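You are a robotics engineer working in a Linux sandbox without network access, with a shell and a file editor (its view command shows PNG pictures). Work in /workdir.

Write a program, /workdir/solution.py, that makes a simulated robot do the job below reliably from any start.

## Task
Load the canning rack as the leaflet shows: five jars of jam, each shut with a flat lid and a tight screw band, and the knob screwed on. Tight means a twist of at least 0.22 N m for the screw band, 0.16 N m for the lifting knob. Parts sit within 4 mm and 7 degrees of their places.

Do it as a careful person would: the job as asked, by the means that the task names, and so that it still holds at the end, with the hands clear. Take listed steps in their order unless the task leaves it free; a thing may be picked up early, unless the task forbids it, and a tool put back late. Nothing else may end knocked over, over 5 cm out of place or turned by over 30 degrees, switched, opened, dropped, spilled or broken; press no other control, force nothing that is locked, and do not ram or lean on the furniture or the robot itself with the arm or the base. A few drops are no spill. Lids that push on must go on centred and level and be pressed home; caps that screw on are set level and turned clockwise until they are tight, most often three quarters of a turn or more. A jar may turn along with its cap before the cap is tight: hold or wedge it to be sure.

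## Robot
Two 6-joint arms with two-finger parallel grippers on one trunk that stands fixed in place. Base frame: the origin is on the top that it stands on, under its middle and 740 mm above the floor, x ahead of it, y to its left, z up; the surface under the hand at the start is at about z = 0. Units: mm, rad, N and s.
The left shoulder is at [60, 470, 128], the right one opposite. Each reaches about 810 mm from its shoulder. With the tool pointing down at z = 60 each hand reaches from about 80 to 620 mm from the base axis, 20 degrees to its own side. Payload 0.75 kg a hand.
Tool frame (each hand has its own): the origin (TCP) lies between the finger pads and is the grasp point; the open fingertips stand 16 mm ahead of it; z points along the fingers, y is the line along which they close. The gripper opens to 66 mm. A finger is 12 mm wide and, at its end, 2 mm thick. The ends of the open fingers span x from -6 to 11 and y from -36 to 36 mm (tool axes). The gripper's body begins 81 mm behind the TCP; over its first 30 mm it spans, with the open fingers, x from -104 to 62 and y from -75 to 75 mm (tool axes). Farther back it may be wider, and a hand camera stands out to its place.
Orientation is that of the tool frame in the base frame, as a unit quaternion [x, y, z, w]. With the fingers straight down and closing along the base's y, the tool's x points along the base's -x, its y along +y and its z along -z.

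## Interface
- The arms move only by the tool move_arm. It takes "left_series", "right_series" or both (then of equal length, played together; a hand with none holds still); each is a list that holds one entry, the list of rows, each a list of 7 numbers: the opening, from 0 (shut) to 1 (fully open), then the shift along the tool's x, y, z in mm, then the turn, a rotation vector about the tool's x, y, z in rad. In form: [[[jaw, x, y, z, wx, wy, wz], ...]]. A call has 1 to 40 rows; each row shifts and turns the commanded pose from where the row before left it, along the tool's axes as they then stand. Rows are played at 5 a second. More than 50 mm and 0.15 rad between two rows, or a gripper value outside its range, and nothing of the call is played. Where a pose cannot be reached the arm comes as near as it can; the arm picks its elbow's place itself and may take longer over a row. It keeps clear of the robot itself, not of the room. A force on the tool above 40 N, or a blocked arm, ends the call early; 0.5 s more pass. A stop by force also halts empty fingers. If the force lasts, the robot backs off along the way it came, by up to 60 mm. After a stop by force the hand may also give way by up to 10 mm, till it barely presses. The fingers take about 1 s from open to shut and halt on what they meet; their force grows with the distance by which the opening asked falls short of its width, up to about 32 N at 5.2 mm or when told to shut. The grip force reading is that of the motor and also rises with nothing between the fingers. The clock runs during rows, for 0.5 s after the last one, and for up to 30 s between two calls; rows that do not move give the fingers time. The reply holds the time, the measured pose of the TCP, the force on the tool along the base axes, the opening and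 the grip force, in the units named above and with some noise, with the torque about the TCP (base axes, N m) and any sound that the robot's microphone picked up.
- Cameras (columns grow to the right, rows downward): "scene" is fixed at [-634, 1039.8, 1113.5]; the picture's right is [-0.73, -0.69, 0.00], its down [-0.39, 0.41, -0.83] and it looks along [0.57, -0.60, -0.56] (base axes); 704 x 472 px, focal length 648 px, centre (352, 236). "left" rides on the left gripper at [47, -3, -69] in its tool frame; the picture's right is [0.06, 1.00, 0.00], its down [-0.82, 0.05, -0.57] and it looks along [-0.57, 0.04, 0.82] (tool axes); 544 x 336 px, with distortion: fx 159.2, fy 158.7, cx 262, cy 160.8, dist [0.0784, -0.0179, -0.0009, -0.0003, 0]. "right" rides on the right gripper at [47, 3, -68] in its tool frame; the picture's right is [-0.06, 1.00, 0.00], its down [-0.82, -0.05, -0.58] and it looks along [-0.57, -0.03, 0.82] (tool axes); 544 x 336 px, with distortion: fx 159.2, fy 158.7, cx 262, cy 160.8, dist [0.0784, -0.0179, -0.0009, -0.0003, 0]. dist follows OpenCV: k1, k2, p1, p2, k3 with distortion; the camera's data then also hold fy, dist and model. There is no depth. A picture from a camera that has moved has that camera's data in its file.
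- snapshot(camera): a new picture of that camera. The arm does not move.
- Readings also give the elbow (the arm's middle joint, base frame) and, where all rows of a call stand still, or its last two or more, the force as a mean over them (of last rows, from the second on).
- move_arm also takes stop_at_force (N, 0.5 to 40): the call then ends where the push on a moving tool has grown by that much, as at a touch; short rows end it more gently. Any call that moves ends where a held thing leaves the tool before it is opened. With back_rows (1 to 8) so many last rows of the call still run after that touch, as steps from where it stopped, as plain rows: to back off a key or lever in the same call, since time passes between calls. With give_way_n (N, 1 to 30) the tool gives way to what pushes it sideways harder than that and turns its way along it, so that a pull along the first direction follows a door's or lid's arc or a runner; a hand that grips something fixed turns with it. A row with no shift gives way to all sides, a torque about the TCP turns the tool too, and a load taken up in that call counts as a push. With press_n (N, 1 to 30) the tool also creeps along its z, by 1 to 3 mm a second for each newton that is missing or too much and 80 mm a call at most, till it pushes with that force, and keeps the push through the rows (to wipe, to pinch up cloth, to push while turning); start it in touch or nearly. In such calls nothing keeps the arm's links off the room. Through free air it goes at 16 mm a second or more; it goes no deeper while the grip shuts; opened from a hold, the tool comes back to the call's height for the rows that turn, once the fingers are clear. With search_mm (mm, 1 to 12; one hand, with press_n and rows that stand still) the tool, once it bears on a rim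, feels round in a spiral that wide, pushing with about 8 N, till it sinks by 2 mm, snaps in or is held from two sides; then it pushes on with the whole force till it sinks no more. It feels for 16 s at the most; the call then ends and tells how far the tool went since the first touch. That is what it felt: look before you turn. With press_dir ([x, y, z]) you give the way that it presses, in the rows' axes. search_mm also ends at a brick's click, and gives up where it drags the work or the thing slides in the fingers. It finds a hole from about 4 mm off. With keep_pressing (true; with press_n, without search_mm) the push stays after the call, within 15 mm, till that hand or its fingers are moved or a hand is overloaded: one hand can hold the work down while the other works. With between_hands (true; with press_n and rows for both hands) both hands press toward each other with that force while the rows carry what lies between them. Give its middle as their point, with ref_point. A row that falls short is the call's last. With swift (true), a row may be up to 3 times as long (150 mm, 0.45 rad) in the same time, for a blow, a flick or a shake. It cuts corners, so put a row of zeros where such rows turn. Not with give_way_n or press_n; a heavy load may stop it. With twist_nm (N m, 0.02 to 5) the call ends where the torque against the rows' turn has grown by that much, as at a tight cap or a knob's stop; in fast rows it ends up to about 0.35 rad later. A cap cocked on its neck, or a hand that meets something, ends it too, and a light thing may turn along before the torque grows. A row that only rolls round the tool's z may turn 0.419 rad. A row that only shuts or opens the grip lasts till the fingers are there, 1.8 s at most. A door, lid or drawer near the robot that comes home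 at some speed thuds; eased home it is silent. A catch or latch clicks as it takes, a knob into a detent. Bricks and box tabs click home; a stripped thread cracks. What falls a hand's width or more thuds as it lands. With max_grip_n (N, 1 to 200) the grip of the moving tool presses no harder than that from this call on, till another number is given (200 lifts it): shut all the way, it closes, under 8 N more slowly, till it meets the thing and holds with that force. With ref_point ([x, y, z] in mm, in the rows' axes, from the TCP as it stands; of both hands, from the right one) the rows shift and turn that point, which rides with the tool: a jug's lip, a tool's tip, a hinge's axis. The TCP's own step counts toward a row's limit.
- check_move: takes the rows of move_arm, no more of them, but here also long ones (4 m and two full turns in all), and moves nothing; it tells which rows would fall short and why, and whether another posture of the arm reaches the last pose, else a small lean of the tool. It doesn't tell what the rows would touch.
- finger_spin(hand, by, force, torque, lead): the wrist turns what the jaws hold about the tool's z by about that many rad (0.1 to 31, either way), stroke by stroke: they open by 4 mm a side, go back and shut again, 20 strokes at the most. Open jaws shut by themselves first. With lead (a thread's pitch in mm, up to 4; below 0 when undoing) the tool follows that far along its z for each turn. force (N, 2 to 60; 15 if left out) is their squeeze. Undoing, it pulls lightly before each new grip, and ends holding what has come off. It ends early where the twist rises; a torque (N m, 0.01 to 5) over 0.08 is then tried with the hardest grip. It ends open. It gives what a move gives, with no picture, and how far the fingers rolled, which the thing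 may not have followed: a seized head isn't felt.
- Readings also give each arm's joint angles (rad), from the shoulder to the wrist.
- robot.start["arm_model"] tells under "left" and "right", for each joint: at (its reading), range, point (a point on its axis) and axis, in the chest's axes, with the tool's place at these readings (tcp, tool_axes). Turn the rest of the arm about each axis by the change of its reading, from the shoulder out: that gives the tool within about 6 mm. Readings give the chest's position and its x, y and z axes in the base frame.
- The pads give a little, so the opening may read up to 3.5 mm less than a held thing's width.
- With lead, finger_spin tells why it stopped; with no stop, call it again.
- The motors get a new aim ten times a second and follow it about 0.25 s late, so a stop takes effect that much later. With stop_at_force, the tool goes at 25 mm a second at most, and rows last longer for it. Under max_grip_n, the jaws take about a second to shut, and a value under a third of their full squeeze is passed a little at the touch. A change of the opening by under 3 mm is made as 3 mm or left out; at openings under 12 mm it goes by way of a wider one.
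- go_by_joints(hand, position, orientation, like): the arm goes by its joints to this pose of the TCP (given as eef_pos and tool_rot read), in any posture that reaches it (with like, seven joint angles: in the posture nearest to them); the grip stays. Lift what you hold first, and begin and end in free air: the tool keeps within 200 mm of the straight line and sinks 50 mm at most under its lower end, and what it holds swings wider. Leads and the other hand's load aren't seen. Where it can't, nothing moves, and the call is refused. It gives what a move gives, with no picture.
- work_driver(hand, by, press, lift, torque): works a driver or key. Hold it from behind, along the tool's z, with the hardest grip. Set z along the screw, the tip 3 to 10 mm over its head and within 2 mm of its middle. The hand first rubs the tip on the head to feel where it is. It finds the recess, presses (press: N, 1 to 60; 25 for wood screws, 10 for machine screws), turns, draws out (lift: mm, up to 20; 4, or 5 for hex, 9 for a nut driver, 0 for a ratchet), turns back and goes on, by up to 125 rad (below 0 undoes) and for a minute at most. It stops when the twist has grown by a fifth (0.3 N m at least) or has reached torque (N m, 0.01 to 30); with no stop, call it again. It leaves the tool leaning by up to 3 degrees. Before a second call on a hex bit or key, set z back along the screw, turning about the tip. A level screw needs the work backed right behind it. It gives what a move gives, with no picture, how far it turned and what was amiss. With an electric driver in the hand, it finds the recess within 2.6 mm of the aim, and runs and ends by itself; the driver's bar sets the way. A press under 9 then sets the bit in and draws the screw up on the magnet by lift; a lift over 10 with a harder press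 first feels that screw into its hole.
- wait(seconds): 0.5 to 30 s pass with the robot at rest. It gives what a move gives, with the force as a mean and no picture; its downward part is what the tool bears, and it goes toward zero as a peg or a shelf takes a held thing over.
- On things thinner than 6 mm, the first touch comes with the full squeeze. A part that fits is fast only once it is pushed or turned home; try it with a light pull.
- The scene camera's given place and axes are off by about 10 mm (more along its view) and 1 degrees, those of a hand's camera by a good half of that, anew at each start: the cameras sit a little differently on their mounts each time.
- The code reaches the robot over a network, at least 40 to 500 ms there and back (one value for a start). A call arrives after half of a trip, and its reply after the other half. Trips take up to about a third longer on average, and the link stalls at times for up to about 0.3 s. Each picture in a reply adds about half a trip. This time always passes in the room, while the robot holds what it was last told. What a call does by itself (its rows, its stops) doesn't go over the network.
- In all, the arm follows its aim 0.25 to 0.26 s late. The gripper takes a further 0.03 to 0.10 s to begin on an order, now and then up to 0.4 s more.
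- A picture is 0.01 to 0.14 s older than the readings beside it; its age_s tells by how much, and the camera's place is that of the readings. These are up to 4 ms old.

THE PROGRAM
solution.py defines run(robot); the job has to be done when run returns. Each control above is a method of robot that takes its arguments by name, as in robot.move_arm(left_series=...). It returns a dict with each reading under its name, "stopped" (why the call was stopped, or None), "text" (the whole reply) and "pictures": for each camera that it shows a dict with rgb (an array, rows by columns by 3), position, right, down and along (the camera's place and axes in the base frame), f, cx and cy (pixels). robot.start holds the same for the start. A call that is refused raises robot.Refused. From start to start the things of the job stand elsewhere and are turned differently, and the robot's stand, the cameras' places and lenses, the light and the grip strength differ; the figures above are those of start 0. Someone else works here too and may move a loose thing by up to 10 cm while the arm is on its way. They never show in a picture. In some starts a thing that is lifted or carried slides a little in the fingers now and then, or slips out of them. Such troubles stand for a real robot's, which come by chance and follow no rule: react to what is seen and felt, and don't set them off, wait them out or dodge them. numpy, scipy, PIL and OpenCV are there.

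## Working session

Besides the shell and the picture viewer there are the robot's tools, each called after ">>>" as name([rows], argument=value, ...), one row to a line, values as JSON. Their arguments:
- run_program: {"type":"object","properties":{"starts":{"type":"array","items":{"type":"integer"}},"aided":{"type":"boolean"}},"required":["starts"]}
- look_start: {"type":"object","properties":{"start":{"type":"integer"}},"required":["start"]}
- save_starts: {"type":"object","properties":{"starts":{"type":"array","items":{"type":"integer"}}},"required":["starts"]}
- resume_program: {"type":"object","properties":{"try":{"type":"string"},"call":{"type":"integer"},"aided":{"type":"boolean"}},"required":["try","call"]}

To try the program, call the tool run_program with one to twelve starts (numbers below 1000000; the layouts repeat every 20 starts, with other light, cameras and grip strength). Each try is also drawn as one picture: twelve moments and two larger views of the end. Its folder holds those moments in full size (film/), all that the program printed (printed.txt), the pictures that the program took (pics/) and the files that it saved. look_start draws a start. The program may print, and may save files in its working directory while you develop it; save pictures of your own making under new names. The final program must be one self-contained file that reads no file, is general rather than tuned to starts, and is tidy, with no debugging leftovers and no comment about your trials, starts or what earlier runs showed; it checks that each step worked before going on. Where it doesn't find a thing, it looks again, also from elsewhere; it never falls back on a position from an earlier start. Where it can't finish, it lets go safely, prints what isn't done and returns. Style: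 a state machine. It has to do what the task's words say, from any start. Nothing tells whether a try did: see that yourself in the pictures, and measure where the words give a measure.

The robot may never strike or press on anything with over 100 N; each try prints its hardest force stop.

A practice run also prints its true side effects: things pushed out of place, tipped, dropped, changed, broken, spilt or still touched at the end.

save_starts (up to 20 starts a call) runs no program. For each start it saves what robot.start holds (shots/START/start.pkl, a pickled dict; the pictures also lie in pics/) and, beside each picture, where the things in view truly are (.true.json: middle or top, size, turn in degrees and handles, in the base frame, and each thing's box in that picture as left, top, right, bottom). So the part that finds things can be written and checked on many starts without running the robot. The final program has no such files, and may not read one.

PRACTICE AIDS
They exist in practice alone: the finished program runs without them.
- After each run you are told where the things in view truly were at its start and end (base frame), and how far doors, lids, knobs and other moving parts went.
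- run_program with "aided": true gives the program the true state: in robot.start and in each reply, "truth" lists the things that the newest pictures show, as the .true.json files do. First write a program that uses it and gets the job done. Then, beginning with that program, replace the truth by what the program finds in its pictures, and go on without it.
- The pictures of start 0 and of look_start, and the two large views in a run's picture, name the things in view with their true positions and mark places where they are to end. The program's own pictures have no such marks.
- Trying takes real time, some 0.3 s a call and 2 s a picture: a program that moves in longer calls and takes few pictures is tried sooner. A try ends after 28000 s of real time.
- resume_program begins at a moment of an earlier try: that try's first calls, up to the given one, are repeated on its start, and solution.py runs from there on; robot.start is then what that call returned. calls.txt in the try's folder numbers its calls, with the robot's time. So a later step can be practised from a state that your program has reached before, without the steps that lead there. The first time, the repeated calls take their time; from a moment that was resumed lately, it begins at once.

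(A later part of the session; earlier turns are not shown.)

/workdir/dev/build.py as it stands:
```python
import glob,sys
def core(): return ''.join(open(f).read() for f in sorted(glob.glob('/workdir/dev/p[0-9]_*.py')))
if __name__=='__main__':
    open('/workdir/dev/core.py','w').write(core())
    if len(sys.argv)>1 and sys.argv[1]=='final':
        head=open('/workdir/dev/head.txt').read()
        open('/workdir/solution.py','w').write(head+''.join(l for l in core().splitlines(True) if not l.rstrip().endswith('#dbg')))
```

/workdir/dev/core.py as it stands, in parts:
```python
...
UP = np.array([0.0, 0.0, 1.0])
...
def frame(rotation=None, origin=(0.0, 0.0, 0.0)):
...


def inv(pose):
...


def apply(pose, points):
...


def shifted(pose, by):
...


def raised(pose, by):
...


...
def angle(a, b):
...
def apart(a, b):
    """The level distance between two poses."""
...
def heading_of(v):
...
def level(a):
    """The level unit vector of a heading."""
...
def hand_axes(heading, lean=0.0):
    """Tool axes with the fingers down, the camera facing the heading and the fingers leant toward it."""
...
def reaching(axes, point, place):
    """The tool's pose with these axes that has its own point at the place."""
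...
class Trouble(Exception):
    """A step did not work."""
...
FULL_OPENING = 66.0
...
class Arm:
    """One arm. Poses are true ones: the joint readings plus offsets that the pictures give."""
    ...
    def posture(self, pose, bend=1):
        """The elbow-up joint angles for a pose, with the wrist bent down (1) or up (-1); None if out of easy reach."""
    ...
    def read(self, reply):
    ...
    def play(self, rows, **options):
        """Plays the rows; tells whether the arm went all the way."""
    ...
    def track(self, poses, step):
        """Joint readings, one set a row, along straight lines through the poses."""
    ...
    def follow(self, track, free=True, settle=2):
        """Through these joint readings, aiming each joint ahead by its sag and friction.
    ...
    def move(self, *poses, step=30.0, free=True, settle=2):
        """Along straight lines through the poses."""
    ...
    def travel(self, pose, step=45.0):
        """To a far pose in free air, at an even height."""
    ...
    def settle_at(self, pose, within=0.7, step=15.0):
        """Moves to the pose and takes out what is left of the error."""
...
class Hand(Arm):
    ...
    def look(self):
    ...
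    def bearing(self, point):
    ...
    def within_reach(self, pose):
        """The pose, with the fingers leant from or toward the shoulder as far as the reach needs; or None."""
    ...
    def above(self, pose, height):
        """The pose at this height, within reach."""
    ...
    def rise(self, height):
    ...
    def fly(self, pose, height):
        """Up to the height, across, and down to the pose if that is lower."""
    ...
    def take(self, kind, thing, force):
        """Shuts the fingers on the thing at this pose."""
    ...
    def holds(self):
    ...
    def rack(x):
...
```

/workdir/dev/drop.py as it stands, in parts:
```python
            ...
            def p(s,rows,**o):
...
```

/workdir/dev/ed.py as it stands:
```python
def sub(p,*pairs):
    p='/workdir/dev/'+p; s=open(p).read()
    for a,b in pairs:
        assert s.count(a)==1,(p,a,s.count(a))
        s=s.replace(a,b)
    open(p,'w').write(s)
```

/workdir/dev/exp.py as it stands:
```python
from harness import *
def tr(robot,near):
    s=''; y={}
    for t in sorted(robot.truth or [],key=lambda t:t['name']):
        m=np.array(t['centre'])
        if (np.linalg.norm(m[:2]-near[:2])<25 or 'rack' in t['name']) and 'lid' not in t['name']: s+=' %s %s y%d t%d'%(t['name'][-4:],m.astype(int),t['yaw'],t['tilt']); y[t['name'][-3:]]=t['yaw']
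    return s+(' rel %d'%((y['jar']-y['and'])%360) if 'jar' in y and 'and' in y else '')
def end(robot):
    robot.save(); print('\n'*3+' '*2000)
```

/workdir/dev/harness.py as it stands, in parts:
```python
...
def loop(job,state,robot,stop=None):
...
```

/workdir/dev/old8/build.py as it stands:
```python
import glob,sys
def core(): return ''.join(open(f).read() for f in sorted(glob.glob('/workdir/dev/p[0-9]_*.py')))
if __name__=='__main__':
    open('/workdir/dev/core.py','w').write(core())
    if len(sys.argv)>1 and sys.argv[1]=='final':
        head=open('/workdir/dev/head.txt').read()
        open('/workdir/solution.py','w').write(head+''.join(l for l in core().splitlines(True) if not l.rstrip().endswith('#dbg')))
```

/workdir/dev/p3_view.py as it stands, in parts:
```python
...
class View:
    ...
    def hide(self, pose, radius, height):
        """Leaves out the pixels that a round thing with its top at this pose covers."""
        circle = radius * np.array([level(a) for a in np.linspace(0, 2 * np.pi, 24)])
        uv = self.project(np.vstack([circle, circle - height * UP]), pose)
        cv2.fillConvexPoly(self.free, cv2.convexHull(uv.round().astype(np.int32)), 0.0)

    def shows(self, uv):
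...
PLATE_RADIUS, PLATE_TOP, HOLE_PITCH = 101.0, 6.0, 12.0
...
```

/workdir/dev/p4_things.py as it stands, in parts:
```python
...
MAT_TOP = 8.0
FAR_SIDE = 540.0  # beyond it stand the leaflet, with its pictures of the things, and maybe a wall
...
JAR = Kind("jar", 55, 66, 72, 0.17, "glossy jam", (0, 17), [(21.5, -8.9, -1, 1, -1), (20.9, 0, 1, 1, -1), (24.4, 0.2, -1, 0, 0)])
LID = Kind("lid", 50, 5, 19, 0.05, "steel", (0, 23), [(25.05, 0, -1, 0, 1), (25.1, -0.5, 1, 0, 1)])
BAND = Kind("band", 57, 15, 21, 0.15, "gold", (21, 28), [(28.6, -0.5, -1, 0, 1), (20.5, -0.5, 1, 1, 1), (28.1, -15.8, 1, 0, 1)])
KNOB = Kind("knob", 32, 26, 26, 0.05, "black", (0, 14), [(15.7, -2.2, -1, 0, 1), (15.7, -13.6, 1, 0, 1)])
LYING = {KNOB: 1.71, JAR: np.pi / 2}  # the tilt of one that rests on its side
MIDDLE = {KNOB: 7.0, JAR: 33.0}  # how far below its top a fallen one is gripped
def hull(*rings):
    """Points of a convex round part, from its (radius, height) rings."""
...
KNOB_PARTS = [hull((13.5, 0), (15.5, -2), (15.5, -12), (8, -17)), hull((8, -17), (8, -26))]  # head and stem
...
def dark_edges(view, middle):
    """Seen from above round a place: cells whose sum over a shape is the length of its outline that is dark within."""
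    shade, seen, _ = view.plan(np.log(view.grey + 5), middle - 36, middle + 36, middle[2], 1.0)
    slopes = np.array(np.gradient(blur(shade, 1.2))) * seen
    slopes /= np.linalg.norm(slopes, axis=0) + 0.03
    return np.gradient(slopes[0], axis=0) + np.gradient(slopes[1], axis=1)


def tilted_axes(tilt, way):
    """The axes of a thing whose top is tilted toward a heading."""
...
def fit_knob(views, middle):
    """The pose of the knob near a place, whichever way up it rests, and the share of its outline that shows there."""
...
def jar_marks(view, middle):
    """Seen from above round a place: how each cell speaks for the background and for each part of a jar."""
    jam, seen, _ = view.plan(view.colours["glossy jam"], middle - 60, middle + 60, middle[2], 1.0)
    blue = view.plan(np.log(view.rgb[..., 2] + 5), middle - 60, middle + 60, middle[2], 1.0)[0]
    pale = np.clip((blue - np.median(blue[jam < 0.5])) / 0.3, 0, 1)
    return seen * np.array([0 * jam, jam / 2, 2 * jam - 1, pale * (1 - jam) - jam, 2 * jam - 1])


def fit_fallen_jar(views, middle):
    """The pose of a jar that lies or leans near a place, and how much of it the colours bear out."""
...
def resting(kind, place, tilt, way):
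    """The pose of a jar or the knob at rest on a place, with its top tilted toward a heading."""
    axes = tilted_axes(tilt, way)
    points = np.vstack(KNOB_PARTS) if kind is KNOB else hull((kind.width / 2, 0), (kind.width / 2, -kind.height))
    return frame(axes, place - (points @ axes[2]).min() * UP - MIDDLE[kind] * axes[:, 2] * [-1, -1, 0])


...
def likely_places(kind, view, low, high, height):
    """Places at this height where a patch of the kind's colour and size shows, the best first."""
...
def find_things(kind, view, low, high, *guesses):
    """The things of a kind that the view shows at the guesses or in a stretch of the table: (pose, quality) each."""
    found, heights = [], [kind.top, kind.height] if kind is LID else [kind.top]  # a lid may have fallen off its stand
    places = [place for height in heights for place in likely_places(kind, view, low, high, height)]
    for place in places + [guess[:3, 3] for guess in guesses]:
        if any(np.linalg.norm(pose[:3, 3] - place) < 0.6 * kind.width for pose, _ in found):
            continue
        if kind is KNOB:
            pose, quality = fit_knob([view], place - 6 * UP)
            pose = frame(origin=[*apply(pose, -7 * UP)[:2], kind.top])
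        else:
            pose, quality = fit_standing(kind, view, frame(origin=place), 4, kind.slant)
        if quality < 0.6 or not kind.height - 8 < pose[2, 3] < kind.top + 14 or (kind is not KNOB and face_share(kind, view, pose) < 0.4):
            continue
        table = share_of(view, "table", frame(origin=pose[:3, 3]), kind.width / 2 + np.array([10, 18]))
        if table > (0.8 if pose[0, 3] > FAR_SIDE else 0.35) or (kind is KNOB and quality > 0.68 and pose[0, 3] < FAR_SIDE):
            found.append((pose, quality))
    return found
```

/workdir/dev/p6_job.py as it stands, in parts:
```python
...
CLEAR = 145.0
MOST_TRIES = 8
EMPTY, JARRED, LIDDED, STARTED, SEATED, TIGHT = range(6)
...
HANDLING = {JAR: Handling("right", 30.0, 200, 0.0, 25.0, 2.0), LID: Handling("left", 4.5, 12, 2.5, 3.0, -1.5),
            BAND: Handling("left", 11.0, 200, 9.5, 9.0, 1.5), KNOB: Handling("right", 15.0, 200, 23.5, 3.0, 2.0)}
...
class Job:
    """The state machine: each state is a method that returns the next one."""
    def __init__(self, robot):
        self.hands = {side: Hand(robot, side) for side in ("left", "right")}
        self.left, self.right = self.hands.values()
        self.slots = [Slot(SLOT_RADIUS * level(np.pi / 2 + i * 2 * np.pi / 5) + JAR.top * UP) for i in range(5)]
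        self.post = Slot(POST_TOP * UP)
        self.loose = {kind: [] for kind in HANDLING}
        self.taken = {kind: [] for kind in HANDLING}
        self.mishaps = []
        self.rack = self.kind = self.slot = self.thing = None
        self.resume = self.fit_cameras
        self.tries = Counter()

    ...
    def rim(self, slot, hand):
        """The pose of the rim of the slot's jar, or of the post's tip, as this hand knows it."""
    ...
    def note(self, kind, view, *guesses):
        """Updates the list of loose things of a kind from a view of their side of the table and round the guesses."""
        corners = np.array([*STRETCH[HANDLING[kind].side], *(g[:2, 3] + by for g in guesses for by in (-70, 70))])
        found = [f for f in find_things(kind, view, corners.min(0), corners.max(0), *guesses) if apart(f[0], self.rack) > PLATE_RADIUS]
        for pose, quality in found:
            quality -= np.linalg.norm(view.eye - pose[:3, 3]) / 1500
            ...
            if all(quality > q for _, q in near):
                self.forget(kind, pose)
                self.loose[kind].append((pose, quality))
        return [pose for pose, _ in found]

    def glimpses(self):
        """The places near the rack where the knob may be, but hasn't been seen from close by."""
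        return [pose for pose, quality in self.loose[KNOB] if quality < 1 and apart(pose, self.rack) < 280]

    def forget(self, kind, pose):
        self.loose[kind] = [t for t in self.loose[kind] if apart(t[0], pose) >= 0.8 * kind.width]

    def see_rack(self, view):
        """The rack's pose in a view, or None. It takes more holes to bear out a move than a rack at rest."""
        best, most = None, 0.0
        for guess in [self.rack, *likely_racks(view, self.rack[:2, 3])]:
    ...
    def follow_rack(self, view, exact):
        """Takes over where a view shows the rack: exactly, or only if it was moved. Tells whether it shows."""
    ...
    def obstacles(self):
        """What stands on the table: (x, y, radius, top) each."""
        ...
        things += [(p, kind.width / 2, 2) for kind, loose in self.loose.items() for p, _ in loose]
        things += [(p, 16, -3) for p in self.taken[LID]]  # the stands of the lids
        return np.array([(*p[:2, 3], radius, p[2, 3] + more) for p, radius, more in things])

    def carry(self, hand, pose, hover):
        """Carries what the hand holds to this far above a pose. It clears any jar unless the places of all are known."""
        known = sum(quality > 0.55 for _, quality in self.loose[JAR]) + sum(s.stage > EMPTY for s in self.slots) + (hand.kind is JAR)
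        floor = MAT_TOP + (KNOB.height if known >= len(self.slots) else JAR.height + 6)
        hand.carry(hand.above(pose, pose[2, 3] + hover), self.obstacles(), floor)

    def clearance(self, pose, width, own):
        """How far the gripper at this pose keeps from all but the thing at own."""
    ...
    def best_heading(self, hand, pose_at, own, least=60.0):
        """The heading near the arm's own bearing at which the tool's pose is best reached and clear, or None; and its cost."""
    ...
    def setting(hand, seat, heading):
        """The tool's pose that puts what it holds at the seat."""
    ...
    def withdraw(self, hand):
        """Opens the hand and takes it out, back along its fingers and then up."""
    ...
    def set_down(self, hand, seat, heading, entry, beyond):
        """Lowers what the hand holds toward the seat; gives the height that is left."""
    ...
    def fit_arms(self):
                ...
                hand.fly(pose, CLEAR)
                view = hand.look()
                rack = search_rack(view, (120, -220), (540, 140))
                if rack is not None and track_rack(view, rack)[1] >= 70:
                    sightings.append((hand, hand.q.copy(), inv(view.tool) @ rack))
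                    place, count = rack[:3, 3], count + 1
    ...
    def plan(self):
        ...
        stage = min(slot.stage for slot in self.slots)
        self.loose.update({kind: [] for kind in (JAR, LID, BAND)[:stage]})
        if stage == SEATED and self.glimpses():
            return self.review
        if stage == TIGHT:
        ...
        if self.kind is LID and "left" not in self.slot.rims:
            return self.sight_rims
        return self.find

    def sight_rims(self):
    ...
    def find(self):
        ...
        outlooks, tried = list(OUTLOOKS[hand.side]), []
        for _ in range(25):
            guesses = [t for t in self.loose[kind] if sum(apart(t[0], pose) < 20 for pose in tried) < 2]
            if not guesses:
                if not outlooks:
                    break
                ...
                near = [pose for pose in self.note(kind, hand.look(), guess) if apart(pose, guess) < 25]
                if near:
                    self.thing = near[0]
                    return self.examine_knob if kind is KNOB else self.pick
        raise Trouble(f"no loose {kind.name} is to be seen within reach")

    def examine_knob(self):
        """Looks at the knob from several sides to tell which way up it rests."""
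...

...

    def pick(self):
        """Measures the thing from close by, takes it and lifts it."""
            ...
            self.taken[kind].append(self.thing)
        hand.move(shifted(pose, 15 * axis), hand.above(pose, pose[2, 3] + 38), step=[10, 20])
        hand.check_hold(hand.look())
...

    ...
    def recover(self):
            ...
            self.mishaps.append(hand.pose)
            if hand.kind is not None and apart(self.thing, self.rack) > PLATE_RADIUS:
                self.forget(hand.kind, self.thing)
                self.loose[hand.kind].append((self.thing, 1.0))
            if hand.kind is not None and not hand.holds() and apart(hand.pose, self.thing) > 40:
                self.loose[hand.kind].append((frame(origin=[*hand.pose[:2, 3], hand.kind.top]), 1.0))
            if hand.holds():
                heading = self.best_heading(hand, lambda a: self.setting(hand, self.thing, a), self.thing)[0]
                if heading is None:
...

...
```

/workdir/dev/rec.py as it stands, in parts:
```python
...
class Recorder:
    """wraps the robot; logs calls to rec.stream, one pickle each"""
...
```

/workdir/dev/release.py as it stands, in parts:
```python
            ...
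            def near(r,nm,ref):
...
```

View /workdir/v/a.png

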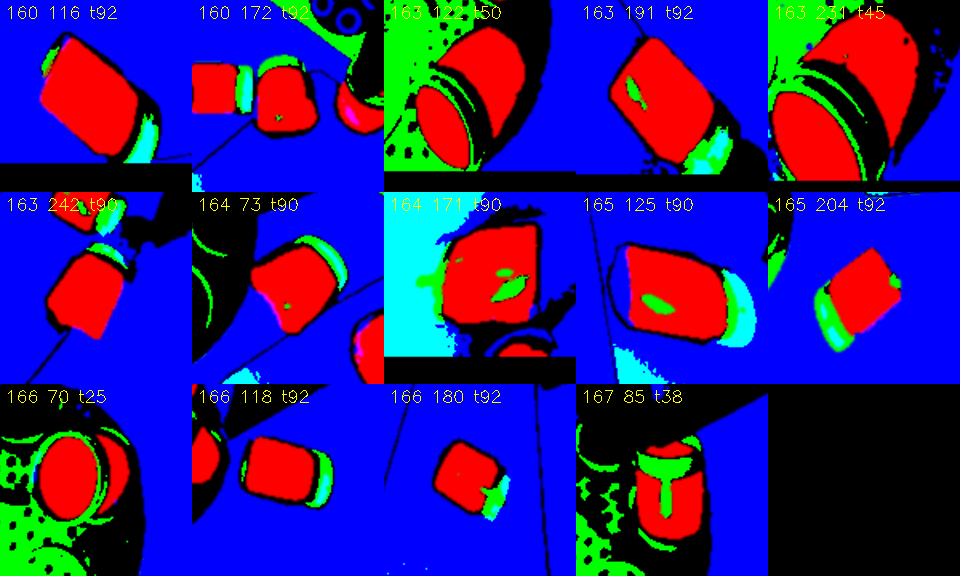

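```bash
cd /workdir && sed -i 's/middle - 60, middle + 60,/middle - 60, middle + 59.5,/; s/middle - 36, middle + 36,/middle - 36, middle + 35.5,/' dev/p4_things.py && python3 dev/build.py && cd dev && python3 fallentest.py
```

```text
160 [214] [ 393. -177.   27.] 92 err [-0.1 -4.9  9. ] tilt 90 way -41 q 0.88 0.4s
160 [214, 218, 216] [ 393. -177.   27.] 92 err [ 0.8 -0.  -5.3] tilt 92 way -39 q 0.94 3.5s
160 [174] [ 433. -230.   35.] 92 err [-3.8  1.4  1. ] tilt 90 way 128 q 1.08 0.4s
160 [174, 172, 178] [ 433. -230.   35.] 92 err [-1.4  0.8  2.2] tilt 76 way 52 q 1.08 3.5s
160 [218] [ 432. -230.   35.] 92 err [-0.5  1.2  1. ] tilt 90 way 53 q 1.04 0.4s
160 [218, 212, 214] [ 432. -230.   35.] 92 err [ 0.2  0.7 -1. ] tilt 92 way 52 q 1.03 3.5s
163 [128] [269. -74.  48.] 50 err [  1.  -11.3 -12. ] tilt 40 way -108 q 0.78 0.4s
163 [128, 126, 130] [269. -74.  48.] 50 err [-2.1 -0.7  2.6] tilt 55 way -106 q 0.66 3.4s
163 [175] [269. -73.  48.] 50 err [ -7.6   3.9 -12. ] tilt 40 way -115 q 1.08 0.4s
163 [195] [ 466. -274.   35.] 92 err [-0.6 -0.5  1. ] tilt 90 way -83 q 1.04 0.4s
163 [195, 201, 199] [ 466. -274.   35.] 92 err [ 0.6  1.4 -1.7] tilt 101 way -74 q 1.11 3.4s
163 [231] [ 284. -109.   48.] 45 err [ -3.7  -3.6 -12. ] tilt 40 way -99 q 0.77 0.4s
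163 [231, 252, 239] [ 284. -109.   48.] 45 err [-0.6 -0.7 -1.4] tilt 47 way -97 q 1.06 3.4s
163 [242] [ 467. -274.   35.] 92 err [-3.4  9.8  1. ] tilt 90 way 98 q 0.95 0.4s
163 [242, 250, 248] [ 467. -274.   35.] 92 err [ 0.9 -0.  -1.5] tilt 95 way -80 q 1.09 3.5s
163 [244] [ 401. -333.   35.] 90 err [-0.2  1.8  1. ] tilt 90 way 11 q 1.00 0.4s
163 [244, 242, 248] [ 401. -333.   35.] 90 err [ 0.9  1.4 -0.3] tilt 87 way 10 q 1.04 3.4s
164 [112] [ 299. -138.   27.] 90 err [-15.7   6.5   9. ] tilt 40 way 111 q 0.79 0.4s
164 [112, 79, 132] [ 299. -138.   27.] 90 err [0.4 2.7 0.9] tilt 94 way 6 q 0.92 3.4s
164 [191] [ 287. -288.   35.] 90 err [-1.6  4.8  1. ] tilt 90 way 151 q 1.17 0.4s
164 [191, 177, 189] [ 287. -288.   35.] 90 err [-4.1  4.2  3.6] tilt 79 way 151 q 1.12 3.4s
165 [202] [ 323. -244.   35.] 90 err [-0.4 -0.7  1. ] tilt 90 way -93 q 0.91 0.4s
165 [202, 135, 200] [ 323. -244.   35.] 90 err [ 0.1 -0.7 -0.6] tilt 92 way -95 q 0.92 3.3s
165 [208] [ 144. -216.   27.] 92 err [ 4.2 -9.5  9. ] tilt 90 way 138 q 1.07 0.4s
165 [208, 238, 232] [ 144. -216.   27.] 92 err [-3.3  4.2 -1.1] tilt 75 way 143 q 0.92 3.4s
166 [74] [262. -64.  46.] 25 err [ -8.4   8.2 -10. ] tilt 90 way 146 q 0.65 0.4s
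166 [74, 76, 122] [262. -64.  46.] 25 err [-0.6  2.7 -0.1] tilt 24 way 170 q 0.98 3.5s
166 [124] [350. -82.  27.] 92 err [-2.3 -0.9  9. ] tilt 90 way -14 q 1.06 0.4s
166 [124, 122, 202] [350. -82.  27.] 92 err [ 1.3  3.1 -0.2] tilt 90 way -15 q 1.01 3.4s
166 [190] [ 337. -298.   35.] 92 err [0.6 3.2 1. ] tilt 90 way -125 q 0.68 0.4s
166 [190, 196, 180] [ 337. -298.   35.] 92 err [ 3.4  3.5 -1.4] tilt 96 way -123 q 0.90 3.4s
167 [91] [276. -64.  48.] 38 err [ -0.3   3.6 -12. ] tilt 40 way 63 q 0.87 0.4s
167 [91, 89, 211] [276. -64.  48.] 38 err [-2.7 -1.5  0.3] tilt 46 way 62 q 0.86 3.5s
167 [247] [278. -61.  48.] 44 err [ -3.4   6.8 -12. ] tilt 40 way 61 q 0.71 0.4s
167 [247, 251, 255] [278. -61.  48.] 44 err [-3.2  0.6 -2.7] tilt 48 way 60 q 0.86 3.4s
167 [288] [277. -64.  49.] 77 err [ -5.1   4.5 -13. ] tilt 90 way 57 q 1.23 0.4s
167 [288, 292, 296] [277. -64.  49.] 77 err [-2.6  1.6 -3.6] tilt 83 way 53 q 1.32 3.4s
```

View /workdir/v/a.png

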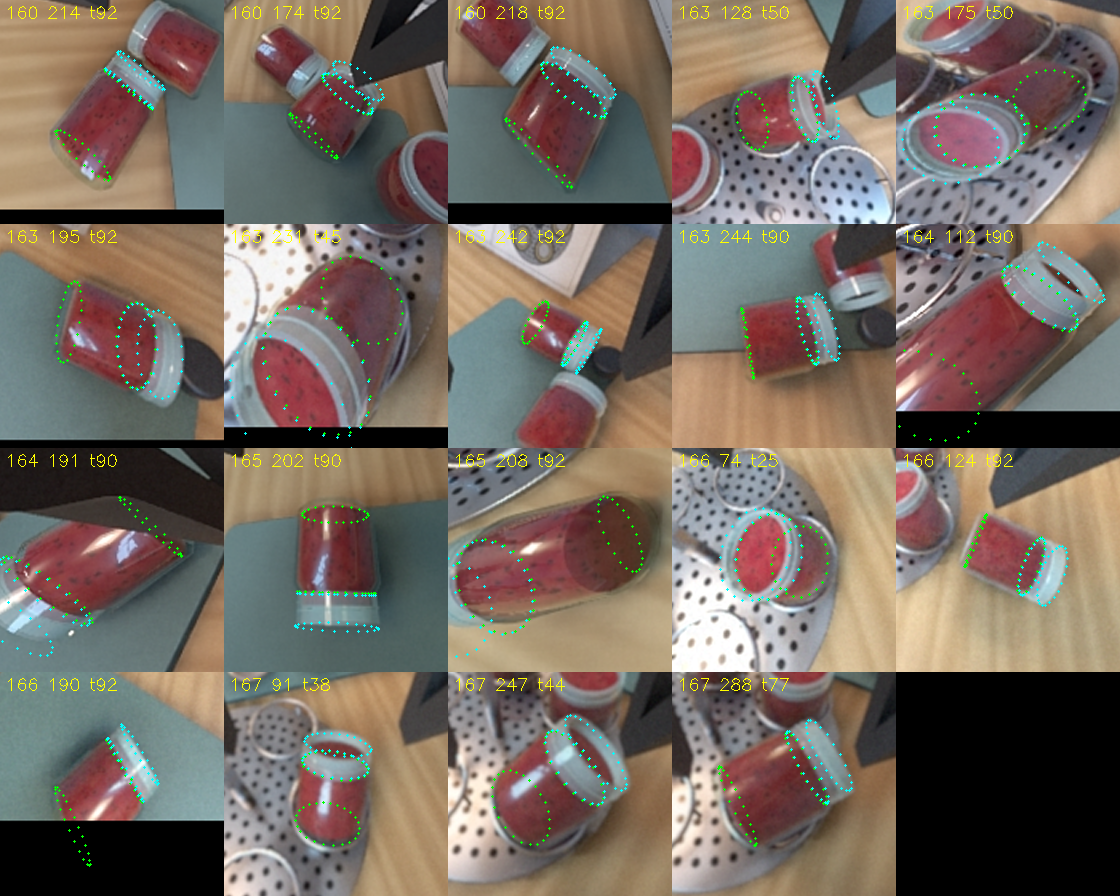

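```bash
cd /workdir && cat > /tmp/e.py <<'EOF'
import sys,re; sys.path.insert(0,'/workdir/dev')
from ed import sub
sub('p4_things.py',
('''    """The pose of a jar or the knob at rest on a place, with its top tilted toward a heading."""
    axes = tilted_axes(tilt, way)
    points = np.vstack(KNOB_PARTS) if kind is KNOB else hull((kind.width / 2, 0), (kind.width / 2, -kind.height))
    return frame(axes, place - (points @ axes[2]).min() * UP - MIDDLE[kind] * axes[:, 2] * [-1, -1, 0])
''','''    """The pose of a jar or the knob at rest on a place, with its top tilted toward a heading."""
    axes = tilted_axes(tilt, way)
    points = np.vstack(KNOB_PARTS) if kind is KNOB else hull((kind.width / 2, 0), (kind.width / 2, -kind.height))
    return frame(axes, place + MIDDLE[kind] * axes[:, 2] * [1, 1, 0] - (points @ axes[2]).min() * UP)
'''),
('''            found.append((pose, quality))
    return found
''','''            found.append((pose, quality))
    return found


def find_fallen_jars(view, low, high):
    """The middles of the jars in a stretch of the table that the view shows and that aren't left out of it."""
    found = []
    for place in likely_places(JAR, view, low, high, MAT_TOP + JAR.width / 2)[:4]:
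        pose, quality = fit_fallen_jar([view], place)
        middle = apply(pose, -MIDDLE[JAR] * UP)
        print('    fallen?', middle, pose[:3, 2], '%.2f' % quality)  #dbg
        if quality > 0.6 and middle[0] < FAR_SIDE and all(np.linalg.norm(middle - other) > 45 for other in found):
            found.append(middle)
    return found
'''))
sub('p3_view.py',
('''        cv2.fillConvexPoly(self.free, cv2.convexHull(uv.round().astype(np.int32)), 0.0)
''','''        self.free = cv2.fillConvexPoly(self.free.copy(), cv2.convexHull(uv.round().astype(np.int32)), 0.0)
'''))
s=open('/workdir/dev/p6_job.py').read()
a=s.index('    def examine_knob(self):'); b=s.index('    def pick(self):')
s=s[:a]+'''    def seek(self):
        """Looks from above round the place where a hand lost a thing."""
        hand, place, self.fall = self.hand, self.fall, None
        for turn in (1.2, 0):
            hand.fly(frame(hand_axes(hand.bearing(place) + turn), [*place[:2], 200]), CLEAR)
            self.note(self.kind, hand.look(), frame(origin=[*place[:2], self.kind.top]))
        return self.find

    def views_round(self, middle, height):
        """The right hand's views of a place from three sides."""
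        hand, views = self.right, []
        hand.rise(CLEAR)
        for turn in (-1.1, 1.1, 0):
            heading = hand.bearing(middle) + turn
            pose = hand.within_reach(frame(hand_axes(heading), middle - 30 * abs(turn) * level(heading) + height * UP))
            if pose is not None and self.clearance(pose, FULL_OPENING, frame(origin=middle)) > 3:
                hand.travel(pose)
                views.append(hand.look())
        if not views:
            raise Trouble(f"the right hand can't look at {np.round(middle)}")
        return views

    def examine_knob(self):
        """Tells which way up the knob rests."""
        middle = self.thing[:3, 3] - MIDDLE[KNOB] * UP
        self.forget(KNOB, self.thing)
        self.thing, quality = fit_knob(self.views_round(middle, 55), middle)
        print('    knob', self.thing[:3, 3], self.thing[:3, 2], '%.2f' % quality)  #dbg
        if quality < 0.55:
            raise Trouble("the knob isn't where it was seen")
        return self.pick if self.thing[2, 2] > 0.85 else self.stand_up

    def examine_jar(self):
        """Tells how a fallen jar lies or leans."""
        middle = self.fallen.pop(0)
        self.thing, quality = fit_fallen_jar([self.without_jars(view) for view in self.views_round(middle, 105)], middle)
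        middle, axis = apply(self.thing, -MIDDLE[JAR] * UP), self.thing[:3, 2]
        print('    jar', middle, axis, '%.2f' % quality)  #dbg
        if quality < 0.5:
            raise Trouble("a fallen jar isn't where it was seen")
        if axis[2] < 0.4 and middle[2] < MAT_TOP + JAR.width / 2 + 5:
            self.thing = reaching(tilted_axes(LYING[JAR], heading_of(axis)), -MIDDLE[JAR] * UP, middle)
        return self.pick if axis[2] > 0.95 else self.stand_up

    def fallen_grasps(self, thing, leans):
        """The tool's poses that take a fallen thing, leaning toward its foot: (room, pose), the roomiest first."""
        hand, middle, grasps = self.right, apply(thing, -MIDDLE[self.kind] * UP), []
        way = heading_of(thing[:3, 2]) if thing[2, 2] > -0.85 else hand.bearing(middle) + np.pi / 2
        for lean, side in product(leans, (1, -1)):
            pose = reaching(hand_axes(way + np.pi * (side > 0), side * lean), [2.6, 0, 10], middle)
            postures = [hand.posture(p) for p in (pose, shifted(pose, -40 * pose[:3, 2]))]
            if all(q is not None and q[4] > 0.3 for q in postures):
                grasps.append((self.clearance(pose, FULL_OPENING, frame(origin=middle)), pose))
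        return sorted((g for g in grasps if g[0] > 0), key=lambda g: -g[0])

    def free_seats(self, tilt):
        """Poses at this tilt on the places that the jars or the fallen thing leave free, the roomiest first."""
        kind, posts = self.kind, self.obstacles()
        spots = [pose[:2, 3] for pose in self.taken[JAR]]
        spots += [np.mean(spots, 0)] if spots else []
        spots += [apply(self.thing, -MIDDLE[kind] * UP)[:2]] if kind is JAR else []
        rooms = [min((np.linalg.norm(posts[:, :2] - spot, axis=1) - posts[:, 2]).min(), np.linalg.norm(spot - self.rack[:2, 3]) - PLATE_RADIUS)
                 for spot in spots]
        spots = [np.r_[spots[k], MAT_TOP] for k in np.argsort(rooms)[::-1] if rooms[k] > np.hypot(kind.width, kind.height * (tilt > 0)) / 2 + 3]
        if tilt == 0:
            return [resting(kind, spot, 0, 0) for spot in spots]
        seats = [resting(kind, spot, tilt, way) for spot in spots for way in np.arange(0, 6, 0.5)]
        return sorted(seats, key=lambda seat: -sum(room for room, _ in self.fallen_grasps(seat, (0.8, 0.9))))

    def stand_up(self):
        """Turns a fallen thing up, by a quarter turn at most; where the hand has no room to lean, it lays it elsewhere first."""
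        hand, kind, tilt = self.right, self.kind, angle(self.thing[:3, 2], UP)
        goal = 0 if tilt < 2.2 else LYING[kind]
        for leans, goal in (([a for a in (0, 0.3, 0.55, 0.72, 0.8, 0.9) if abs(tilt - goal - a) < 1], goal), ([0], max(tilt, LYING[kind]))):
            options = []
            for (room, pose), seat in product(self.fallen_grasps(self.thing, leans)[:4], self.free_seats(goal)[:3]):
                hand.held = inv(pose) @ self.thing
                heading, cost = self.best_heading(hand, lambda a: self.setting(hand, seat, a), seat)
                if heading is not None:
                    options.append((cost - 2 * min(room, 12) + 0.3 * len(options), pose, seat, heading))
            if options:
                return self.turn_up(*min(options, key=lambda option: option[0])[1:])
        raise Trouble(f"the fallen {kind.name} can't be reached")

    def turn_up(self, pose, seat, heading):
        """Takes the fallen thing with the tool at this pose and sets it on the seat."""
        hand, kind = self.right, self.kind
        print('    stand', pose[:3, 2], seat[:3, 3], seat[:3, 2], heading)  #dbg
        hand.fly(shifted(pose, -40 * pose[:3, 2]), CLEAR)
        hand.settle_at(pose, within=1.5, step=10)
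        hand.take(kind, self.thing, HANDLING[kind].grip)
        hand.fly(raised(self.setting(hand, seat, heading), 25), CLEAR)
        self.set_down(hand, seat, heading, 4, MAT_TOP + 2)
        self.withdraw(hand)
        middle = apply(seat, -MIDDLE[kind] * UP)
        if kind is JAR and seat[2, 2] < 0.5:
            self.fallen.insert(0, middle)
        else:
            self.forget(kind, seat)
            self.loose[kind].append((frame(origin=[*middle[:2], kind.top]), 1.0))
        return self.find

'''+s[b:]
open('/workdir/dev/p6_job.py','w').write(s)
sub('p6_job.py',
('MOST_TRIES = 8','MOST_TRIES = 10'),
('''        self.mishaps = []
        self.rack = self.kind = self.slot = self.thing = None
''','''        self.fallen, self.mishaps = [], []
        self.rack = self.kind = self.slot = self.thing = self.fall = None
'''),
('''*(g[:2, 3] + by for g in guesses for by in (-70, 70))])''','''*(g[:2, 3] + by for g in guesses for by in (-70, 70))])'''),
('''                self.loose[kind].append((pose, quality))
        return [pose for pose, _ in found]
''','''                self.loose[kind].append((pose, quality))
        if kind is JAR and self.mishaps:
            fallen = find_fallen_jars(self.without_jars(view), corners.min(0) - 60, corners.max(0) + 60)
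            self.fallen = fallen + [old for old in self.fallen if all(np.linalg.norm(old - new) > 45 for new in fallen)]
        return [pose for pose, _ in found]

    def without_jars(self, view):
        """The view without the jars that are known to stand on the table or in the rack."""
        view = copy(view)
        for top in [pose for pose, quality in self.loose[JAR] if quality < 1] + [self.rim(s, self.right) for s in self.slots if s.stage > EMPTY]:
            view.hide(top, JAR.width / 2 + 1, JAR.height)
        return view
'''),
('''        things += [(p, 16, -3) for p in self.taken[LID]]  # the stands of the lids
''','''        things += [(frame(origin=middle), 42, 38) for middle in self.fallen]
        things += [(p, 16, -3) for p in self.taken[LID]]  # the stands of the lids
'''),
('''        known = sum(quality > 0.55 for _, quality in self.loose[JAR]) + sum(s.stage > EMPTY for s in self.slots) + (hand.kind is JAR)
        floor = MAT_TOP + (KNOB.height if known >= len(self.slots) else JAR.height + 6)
''','''        known = len(self.loose[JAR]) + len(self.fallen) + sum(s.stage > EMPTY for s in self.slots) + (hand.kind is JAR)
        floor = KNOB.height if known >= len(self.slots) else JAR.top + 6
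        print('    known', known, [(p[:3, 3].round().tolist(), round(q, 2)) for p, q in self.loose[JAR]])  #dbg
'''),
('''            return self.sight_rims
        return self.find
''','''            return self.sight_rims
        return self.find if self.fall is None else self.seek
'''),
('''        self.loose.update({kind: [] for kind in (JAR, LID, BAND)[:stage]})
''','''        self.loose.update({kind: [] for kind in (JAR, LID, BAND)[:stage]})
        self.fallen = [] if stage > EMPTY else self.fallen
'''),
('''        for _ in range(25):
            guesses =''','''        for _ in range(25):
            if kind is JAR and self.fallen:
                return self.examine_jar
            guesses ='''),
('''                if near:
                    self.thing = near[0]
''','''                if kind is JAR and self.fallen:
                    break
                if near:
                    self.thing = near[0]
'''),
('''            if hand.kind is not None and apart(self.thing, self.rack) > PLATE_RADIUS:
                self.forget(hand.kind, self.thing)
                self.loose[hand.kind].append((self.thing, 1.0))
            if hand.kind is not None and not hand.holds() and apart(hand.pose, self.thing) > 40:
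                self.loose[hand.kind].append((frame(origin=[*hand.pose[:2, 3], hand.kind.top]), 1.0))
            if hand.holds():
''','''            if hand.kind is not None:
                self.fall = (self.thing if hand.holds() else hand.pose)[:3, 3]
            if hand.holds():
'''),
('''        hand.move(shifted(pose, 15 * axis), hand.above(pose, pose[2, 3] + 38), step=[10, 20])''',
 '''        hand.move(shifted(pose, 15 * axis), hand.above(pose, pose[2, 3] + 32), step=[10, 20])'''),
)
EOF
python3 /tmp/e.py && python3 dev/build.py && python3 -c "import sys; sys.path.insert(0,'dev'); import core" && grep -n "resting_knob\|knob_grasps\|LYING" dev/*.py | grep -v "^dev/core\|^dev/p[0-9]" | head
```

```text
dev/final_candidate.py:676:LYING = 1.71  # the tilt of a knob that rests on the rim of its head
dev/final_candidate.py:757:    for tilt, way in [(0, 0), (np.pi, 0), *product((1.1, LYING), np.arange(0, 6, np.pi / 4))]:
dev/final_candidate.py:765:def resting_knob(place, tilt, way):
dev/final_candidate.py:1443:    def knob_grasps(self, knob, leans):
dev/final_candidate.py:1459:        for leans, goal in (((0.72, 0.8, 0.9), 0 if tilt < 2.2 else LYING), ((0,), tilt)):
dev/final_candidate.py:1460:            seats = [resting_knob(spot, goal, way) for way in np.arange(0, 6, 0.5)]
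dev/final_candidate.py:1461:            seat = max(seats, key=lambda s: sum(room for room, _ in self.knob_grasps(s, (0.8, 0.9))))
dev/final_candidate.py:1462:            for _, pose in self.knob_grasps(knob, leans):
```

```bash
cd /workdir && cat > /tmp/e.py <<'EOF'
import sys,re; sys.path.insert(0,'/workdir/dev')
from ed import sub
sub('p6_job.py',
('[pose for pose, quality in self.loose[JAR] if quality < 1]','[pose for pose, _ in self.loose[JAR]]'),
('''            self.note(self.kind, hand.look(), frame(origin=[*place[:2], self.kind.top]))
''','''            view = hand.look()
            self.follow_rack(view, False)
            self.note(self.kind, view, frame(origin=[*place[:2], self.kind.top]))
'''),
('''        if quality < 0.5:
            raise Trouble("a fallen jar''','''        if quality < 0.5 or any(apart(self.rim(s, self.right), frame(origin=middle)) < 30 for s in self.slots if s.stage > EMPTY):
            raise Trouble("a fallen jar'''),
)
EOF
python3 /tmp/e.py && python3 dev/build.py && cat > dev/drop.py <<'EOF'
"""dev only: run in which things are let go mid-carry, to practise the recovery"""
import sys,os; sys.path.insert(0,'/workdir/dev')
from exp import *
WHICH=(JAR,); STOP=('sight_rims',)
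def run(robot):
    robot=Recorder(robot); job=Job(robot)
    rng=np.random.default_rng(int(os.getcwd().split('start')[-1])); done=set(); follow=Arm.follow
    def leaky(self,track,free=True,settle=2):
        key=(job.kind and job.kind.name,id(job.slot))
        if robot.tag=='place' and self.kind in WHICH and key not in done and len(track)>=6 and apart(self.pose,job.rack)>110:
            done.add(key); k=int(rng.integers(2,int(.85*len(track))+1)); play=Arm.play
            def p(s,rows,**o):
                Arm.play=play
                rows=[list(r) for r in rows[:-2]]; rows[-1][0]=1.0; rows+=[[1.0,0,0,0,0,0,0]]*2
                play(s,rows); play(s,[[1.0,0,0,0,0,0,0]]*2); return False
            name=self.kind.name; Arm.play=p
            try: follow(self,track[:k],free,settle)
            except Trouble: pass
            at=self.pose[:3,3]; self.rise(170); self.look(); near=[t for t in robot.truth if name in t['name'] and 'board' not in t['name']]
            print('DROP',name,k,len(track),at,[(t['centre'],t['tilt']) for t in near])
            raise Trouble('dropped')
        return follow(self,track,free,settle)
    Arm.follow=leaky
    loop(job,job.fit_cameras,robot,stop=lambda j,s:s.__name__ in STOP); print(' '*2600+'.')
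EOF
cp dev/drop.py solution.py
```

```text
(no output)
```

>>> run_program(starts=[160,163,166,167], aided=true)

```text
start 160: the program ran to its end; ended at 533 s after 339 calls; force stops 0; side effects: none; picture: runs/028_start160/film.png
truly, at the start (base frame, mm): canning rack middle [404.0, -63.0, 50.0], turned -89.0 degrees; canning jar middle [288.0, -244.0, 41.0], turned 36.0 degrees; flat lid middle [291.0, 107.0, 19.0], turned 90.0 degrees; canning jar middle [383.0, -258.0, 41.0], turned 93.0 degrees; flat lid middle [375.0, 107.0, 19.0], turned 90.0 degrees; canning jar middle [492.0, -277.0, 41.0], turned -81.0 degrees; flat lid middle [459.0, 107.0, 19.0], turned 90.0 degrees; canning jar middle [302.0, -349.0, 41.0], turned 93.0 degrees; flat lid middle [291.0, 189.0, 19.0], turned 90.0 degrees; canning jar middle [388.0, -344.0, 41.0], turned 93.0 degrees; flat lid middle [375.0, 189.0, 19.0], turned 90.0 degrees; screw band middle [326.0, 266.0, 16.0], turned 90.0 degrees; screw band middle [510.0, 205.0, 13.0], turned 21.0 degrees; screw band middle [451.0, 306.0, 16.0], turned -166.0 degrees; screw band middle [461.0, 402.0, 13.0], turned -116.0 degrees; screw band middle [304.0, 370.0, 16.0], turned -16.0 degrees
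truly, at the end (base frame, mm): canning rack middle [212.0, -35.0, 50.0], turned -114.0 degrees; canning jar middle [259.0, 17.0, 39.0], turned 59.0 degrees; flat lid middle [291.0, 107.0, 19.0], turned 90.0 degrees; canning jar middle [177.0, 26.0, 39.0], turned 1.0 degrees; flat lid middle [375.0, 107.0, 19.0], turned 90.0 degrees; canning jar middle [204.0, -105.0, 39.0], turned -42.0 degrees; flat lid middle [459.0, 107.0, 19.0], turned 90.0 degrees; canning jar middle [276.0, -64.0, 39.0], turned 175.0 degrees; flat lid middle [291.0, 189.0, 19.0], turned 90.0 degrees; canning jar middle [143.0, -51.0, 39.0], turned -143.0 degrees; flat lid middle [375.0, 189.0, 19.0], turned 90.0 degrees; screw band middle [326.0, 266.0, 16.0], turned 90.0 degrees; screw band middle [510.0, 205.0, 13.0], turned 21.0 degrees; screw band middle [451.0, 306.0, 16.0], turned -166.0 degrees; screw band middle [461.0, 402.0, 13.0], turned -116.0 degrees; screw band middle [304.0, 370.0, 16.0], turned -16.0 degrees
                                                                                                                                                                                                                                                                                                                                                                                                                                                                                                                                                                                                                                                                                                                                                                                                                                                                                                                                                                                                                                                                                                                                                                                                                                                                                                                                                                                                                                       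                                                                                                                                                                                                                                                                                                                                                                                                                                                                                                                                                                                                                                                                                                                                                                                                                                                                                                                                                                                                                                                                                                                                                           .

start 163: the program ran to its end; ended at 692 s after 361 calls; force stops 0; side effects: none; picture: runs/028_start163/film.png
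truly, at the start (base frame, mm): canning rack middle [371.0, -35.0, 50.0], turned -93.0 degrees; canning jar middle [286.0, -203.0, 41.0], turned 88.0 degrees; flat lid middle [297.0, 153.0, 19.0], turned 87.0 degrees; canning jar middle [372.0, -206.0, 41.0], turned 88.0 degrees; flat lid middle [381.0, 149.0, 19.0], turned 87.0 degrees; canning jar middle [458.0, -209.0, 41.0], turned 88.0 degrees; flat lid middle [465.0, 145.0, 19.0], turned 87.0 degrees; canning jar middle [260.0, -317.0, 41.0], turned 20.0 degrees; flat lid middle [301.0, 235.0, 19.0], turned 87.0 degrees; canning jar middle [381.0, -333.0, 41.0], turned 56.0 degrees; flat lid middle [385.0, 231.0, 19.0], turned 87.0 degrees; screw band middle [306.0, 317.0, 16.0], turned 87.0 degrees; screw band middle [389.0, 313.0, 16.0], turned 87.0 degrees; screw band middle [510.0, 274.0, 16.0], turned -118.0 degrees; screw band middle [310.0, 399.0, 16.0], turned 87.0 degrees; screw band middle [396.0, 438.0, 14.0], turned 66.0 degrees
truly, at the end (base frame, mm): canning rack middle [213.0, -33.0, 50.0], turned -114.0 degrees; canning jar middle [260.0, 19.0, 39.0], turned 108.0 degrees; flat lid middle [297.0, 153.0, 19.0], turned 87.0 degrees; canning jar middle [177.0, 26.0, 39.0], turned 23.0 degrees; flat lid middle [381.0, 149.0, 19.0], turned 87.0 degrees; canning jar middle [146.0, -48.0, 39.0], turned -161.0 degrees; flat lid middle [465.0, 145.0, 19.0], turned 87.0 degrees; canning jar middle [278.0, -61.0, 39.0], turned 103.0 degrees; flat lid middle [301.0, 235.0, 19.0], turned 87.0 degrees; canning jar middle [207.0, -103.0, 39.0], turned 145.0 degrees; flat lid middle [385.0, 231.0, 19.0], turned 87.0 degrees; screw band middle [306.0, 317.0, 16.0], turned 87.0 degrees; screw band middle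 [389.0, 313.0, 16.0], turned 87.0 degrees; screw band middle [510.0, 274.0, 16.0], turned -118.0 degrees; screw band middle [310.0, 399.0, 16.0], turned 87.0 degrees; screw band middle [396.0, 438.0, 14.0], turned 66.0 degrees
                                                                                                                                                                                                                                                                                                                                                                                                                                                                                                                                                                                                                                                                                                                                                                                                                                                                                                                                                                                                                                                                                                                                                                                                                                                                                                                                                                                                                                                                                                                                                                                                                                                                                                                                                                                                                                                                                                                                                                                                                                                                                                                                                                                                                                                            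                                                                                                                                                                                                                                                                                                                                      .

start 166: the program ran to its end; ended at 799 s after 452 calls; force stops 2, the hardest at 47 N; side effects: none; picture: runs/028_start166/film.png
truly, at the start (base frame, mm): canning rack middle [375.0, -65.0, 50.0], turned -90.0 degrees; canning jar middle [292.0, -241.0, 41.0], turned 78.0 degrees; flat lid middle [286.0, 103.0, 19.0], turned 91.0 degrees; canning jar middle [376.0, -259.0, 41.0], turned 78.0 degrees; flat lid middle [370.0, 104.0, 19.0], turned 91.0 degrees; canning jar middle [461.0, -276.0, 41.0], turned 78.0 degrees; flat lid middle [454.0, 105.0, 19.0], turned 91.0 degrees; canning jar middle [275.0, -325.0, 41.0], turned 78.0 degrees; flat lid middle [285.0, 185.0, 19.0], turned 91.0 degrees; canning jar middle [359.0, -343.0, 41.0], turned 78.0 degrees; flat lid middle [369.0, 186.0, 19.0], turned 91.0 degrees; screw band middle [285.0, 267.0, 16.0], turned 91.0 degrees; screw band middle [459.0, 180.0, 16.0], turned 157.0 degrees; screw band middle [443.0, 263.0, 16.0], turned 11.0 degrees; screw band middle [312.0, 339.0, 16.0], turned 4.0 degrees; screw band middle [396.0, 364.0, 16.0], turned -24.0 degrees
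truly, at the end (base frame, mm): canning rack middle [211.0, -42.0, 50.0], turned -114.0 degrees; canning jar middle [204.0, -111.0, 39.0], turned 143.0 degrees; flat lid middle [286.0, 103.0, 19.0], turned 91.0 degrees; canning jar middle [259.0, 9.0, 39.0], turned 123.0 degrees; flat lid middle [370.0, 104.0, 19.0], turned 91.0 degrees; canning jar middle [143.0, -57.0, 39.0], turned -147.0 degrees; flat lid middle [454.0, 105.0, 19.0], turned 91.0 degrees; canning jar middle [176.0, 19.0, 39.0], turned 17.0 degrees; flat lid middle [285.0, 185.0, 19.0], turned 91.0 degrees; canning jar middle [275.0, -70.0, 39.0], turned 163.0 degrees; flat lid middle [369.0, 186.0, 19.0], turned 91.0 degrees; screw band middle [285.0, 267.0, 16.0], turned 91.0 degrees; screw band middle [459.0, 180.0, 16.0], turned 157.0 degrees; screw band middle [443.0, 263.0, 16.0], turned 11.0 degrees; screw band middle [312.0, 339.0, 16.0], turned 4.0 degrees; screw band middle [396.0, 364.0, 16.0], turned -24.0 degrees
                                                                                                                                                                                                                                                                                                                                                                                                                                                                                                                                                                                                                                                                                                                                                                                                                                                                                                                                                                                                                                                                                                                                                                                                                                                                                                                                                                                                                                          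                                                                                                                                                                                                                                                                                                                                                                                                                                                                                                                                                                                                                                                                                                                                                                                                                                                                                                                                                                                                                                                                                                                                                        .

start 167: the program ran to its end; ended at 628 s after 368 calls; force stops 0; side effects: none; picture: runs/028_start167/film.png
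truly, at the start (base frame, mm): canning rack middle [325.0, -65.0, 50.0], turned -90.0 degrees; canning jar middle [233.0, -224.0, 41.0], turned 124.0 degrees; flat lid middle [238.0, 107.0, 19.0], turned 88.0 degrees; canning jar middle [336.0, -242.0, 41.0], turned 92.0 degrees; flat lid middle [322.0, 104.0, 19.0], turned 88.0 degrees; canning jar middle [446.0, -219.0, 41.0], turned 176.0 degrees; flat lid middle [406.0, 100.0, 19.0], turned 88.0 degrees; canning jar middle [200.0, -365.0, 38.0], turned -142.0 degrees; flat lid middle [242.0, 189.0, 19.0], turned 88.0 degrees; canning jar middle [384.0, -366.0, 41.0], turned 69.0 degrees; flat lid middle [326.0, 186.0, 19.0], turned 88.0 degrees; screw band middle [245.0, 271.0, 16.0], turned 88.0 degrees; screw band middle [329.0, 268.0, 16.0], turned 88.0 degrees; screw band middle [413.0, 279.0, 16.0], turned -151.0 degrees; screw band middle [218.0, 395.0, 12.0], turned -47.0 degrees; screw band middle [337.0, 390.0, 15.0], turned 128.0 degrees
truly, at the end (base frame, mm): canning rack middle [209.0, -42.0, 50.0], turned -114.0 degrees; canning jar middle [257.0, 9.0, 39.0], turned -131.0 degrees; flat lid middle [238.0, 107.0, 19.0], turned 88.0 degrees; canning jar middle [175.0, 19.0, 39.0], turned -169.0 degrees; flat lid middle [322.0, 104.0, 19.0], turned 88.0 degrees; canning jar middle [272.0, -72.0, 39.0], turned -47.0 degrees; flat lid middle [406.0, 100.0, 19.0], turned 88.0 degrees; canning jar middle [201.0, -111.0, 39.0], turned -128.0 degrees; flat lid middle [242.0, 189.0, 19.0], turned 88.0 degrees; canning jar middle [141.0, -56.0, 39.0], turned 45.0 degrees; flat lid middle [326.0, 186.0, 19.0], turned 88.0 degrees; screw band middle [245.0, 271.0, 16.0], turned 88.0 degrees; screw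 band middle [329.0, 268.0, 16.0], turned 88.0 degrees; screw band middle [413.0, 279.0, 16.0], turned -151.0 degrees; screw band middle [218.0, 395.0, 12.0], turned -47.0 degrees; screw band middle [337.0, 390.0, 15.0], turned 128.0 degrees
                                                                                                                                                                                                                                                                                                                                                                                                                                                                                                                                                                                                                                                                                                                                                                                                                                                                                                                                                                                                                                                                                                                                                                                                                                                                                                                                                                                                                                                                                                                                                                                                                                                                                                                                                                                                                                                                                                                                                                                                                                                                                                                                                                                                                                              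                                                                                                                                                                                                                                                                                                                                                    .
```

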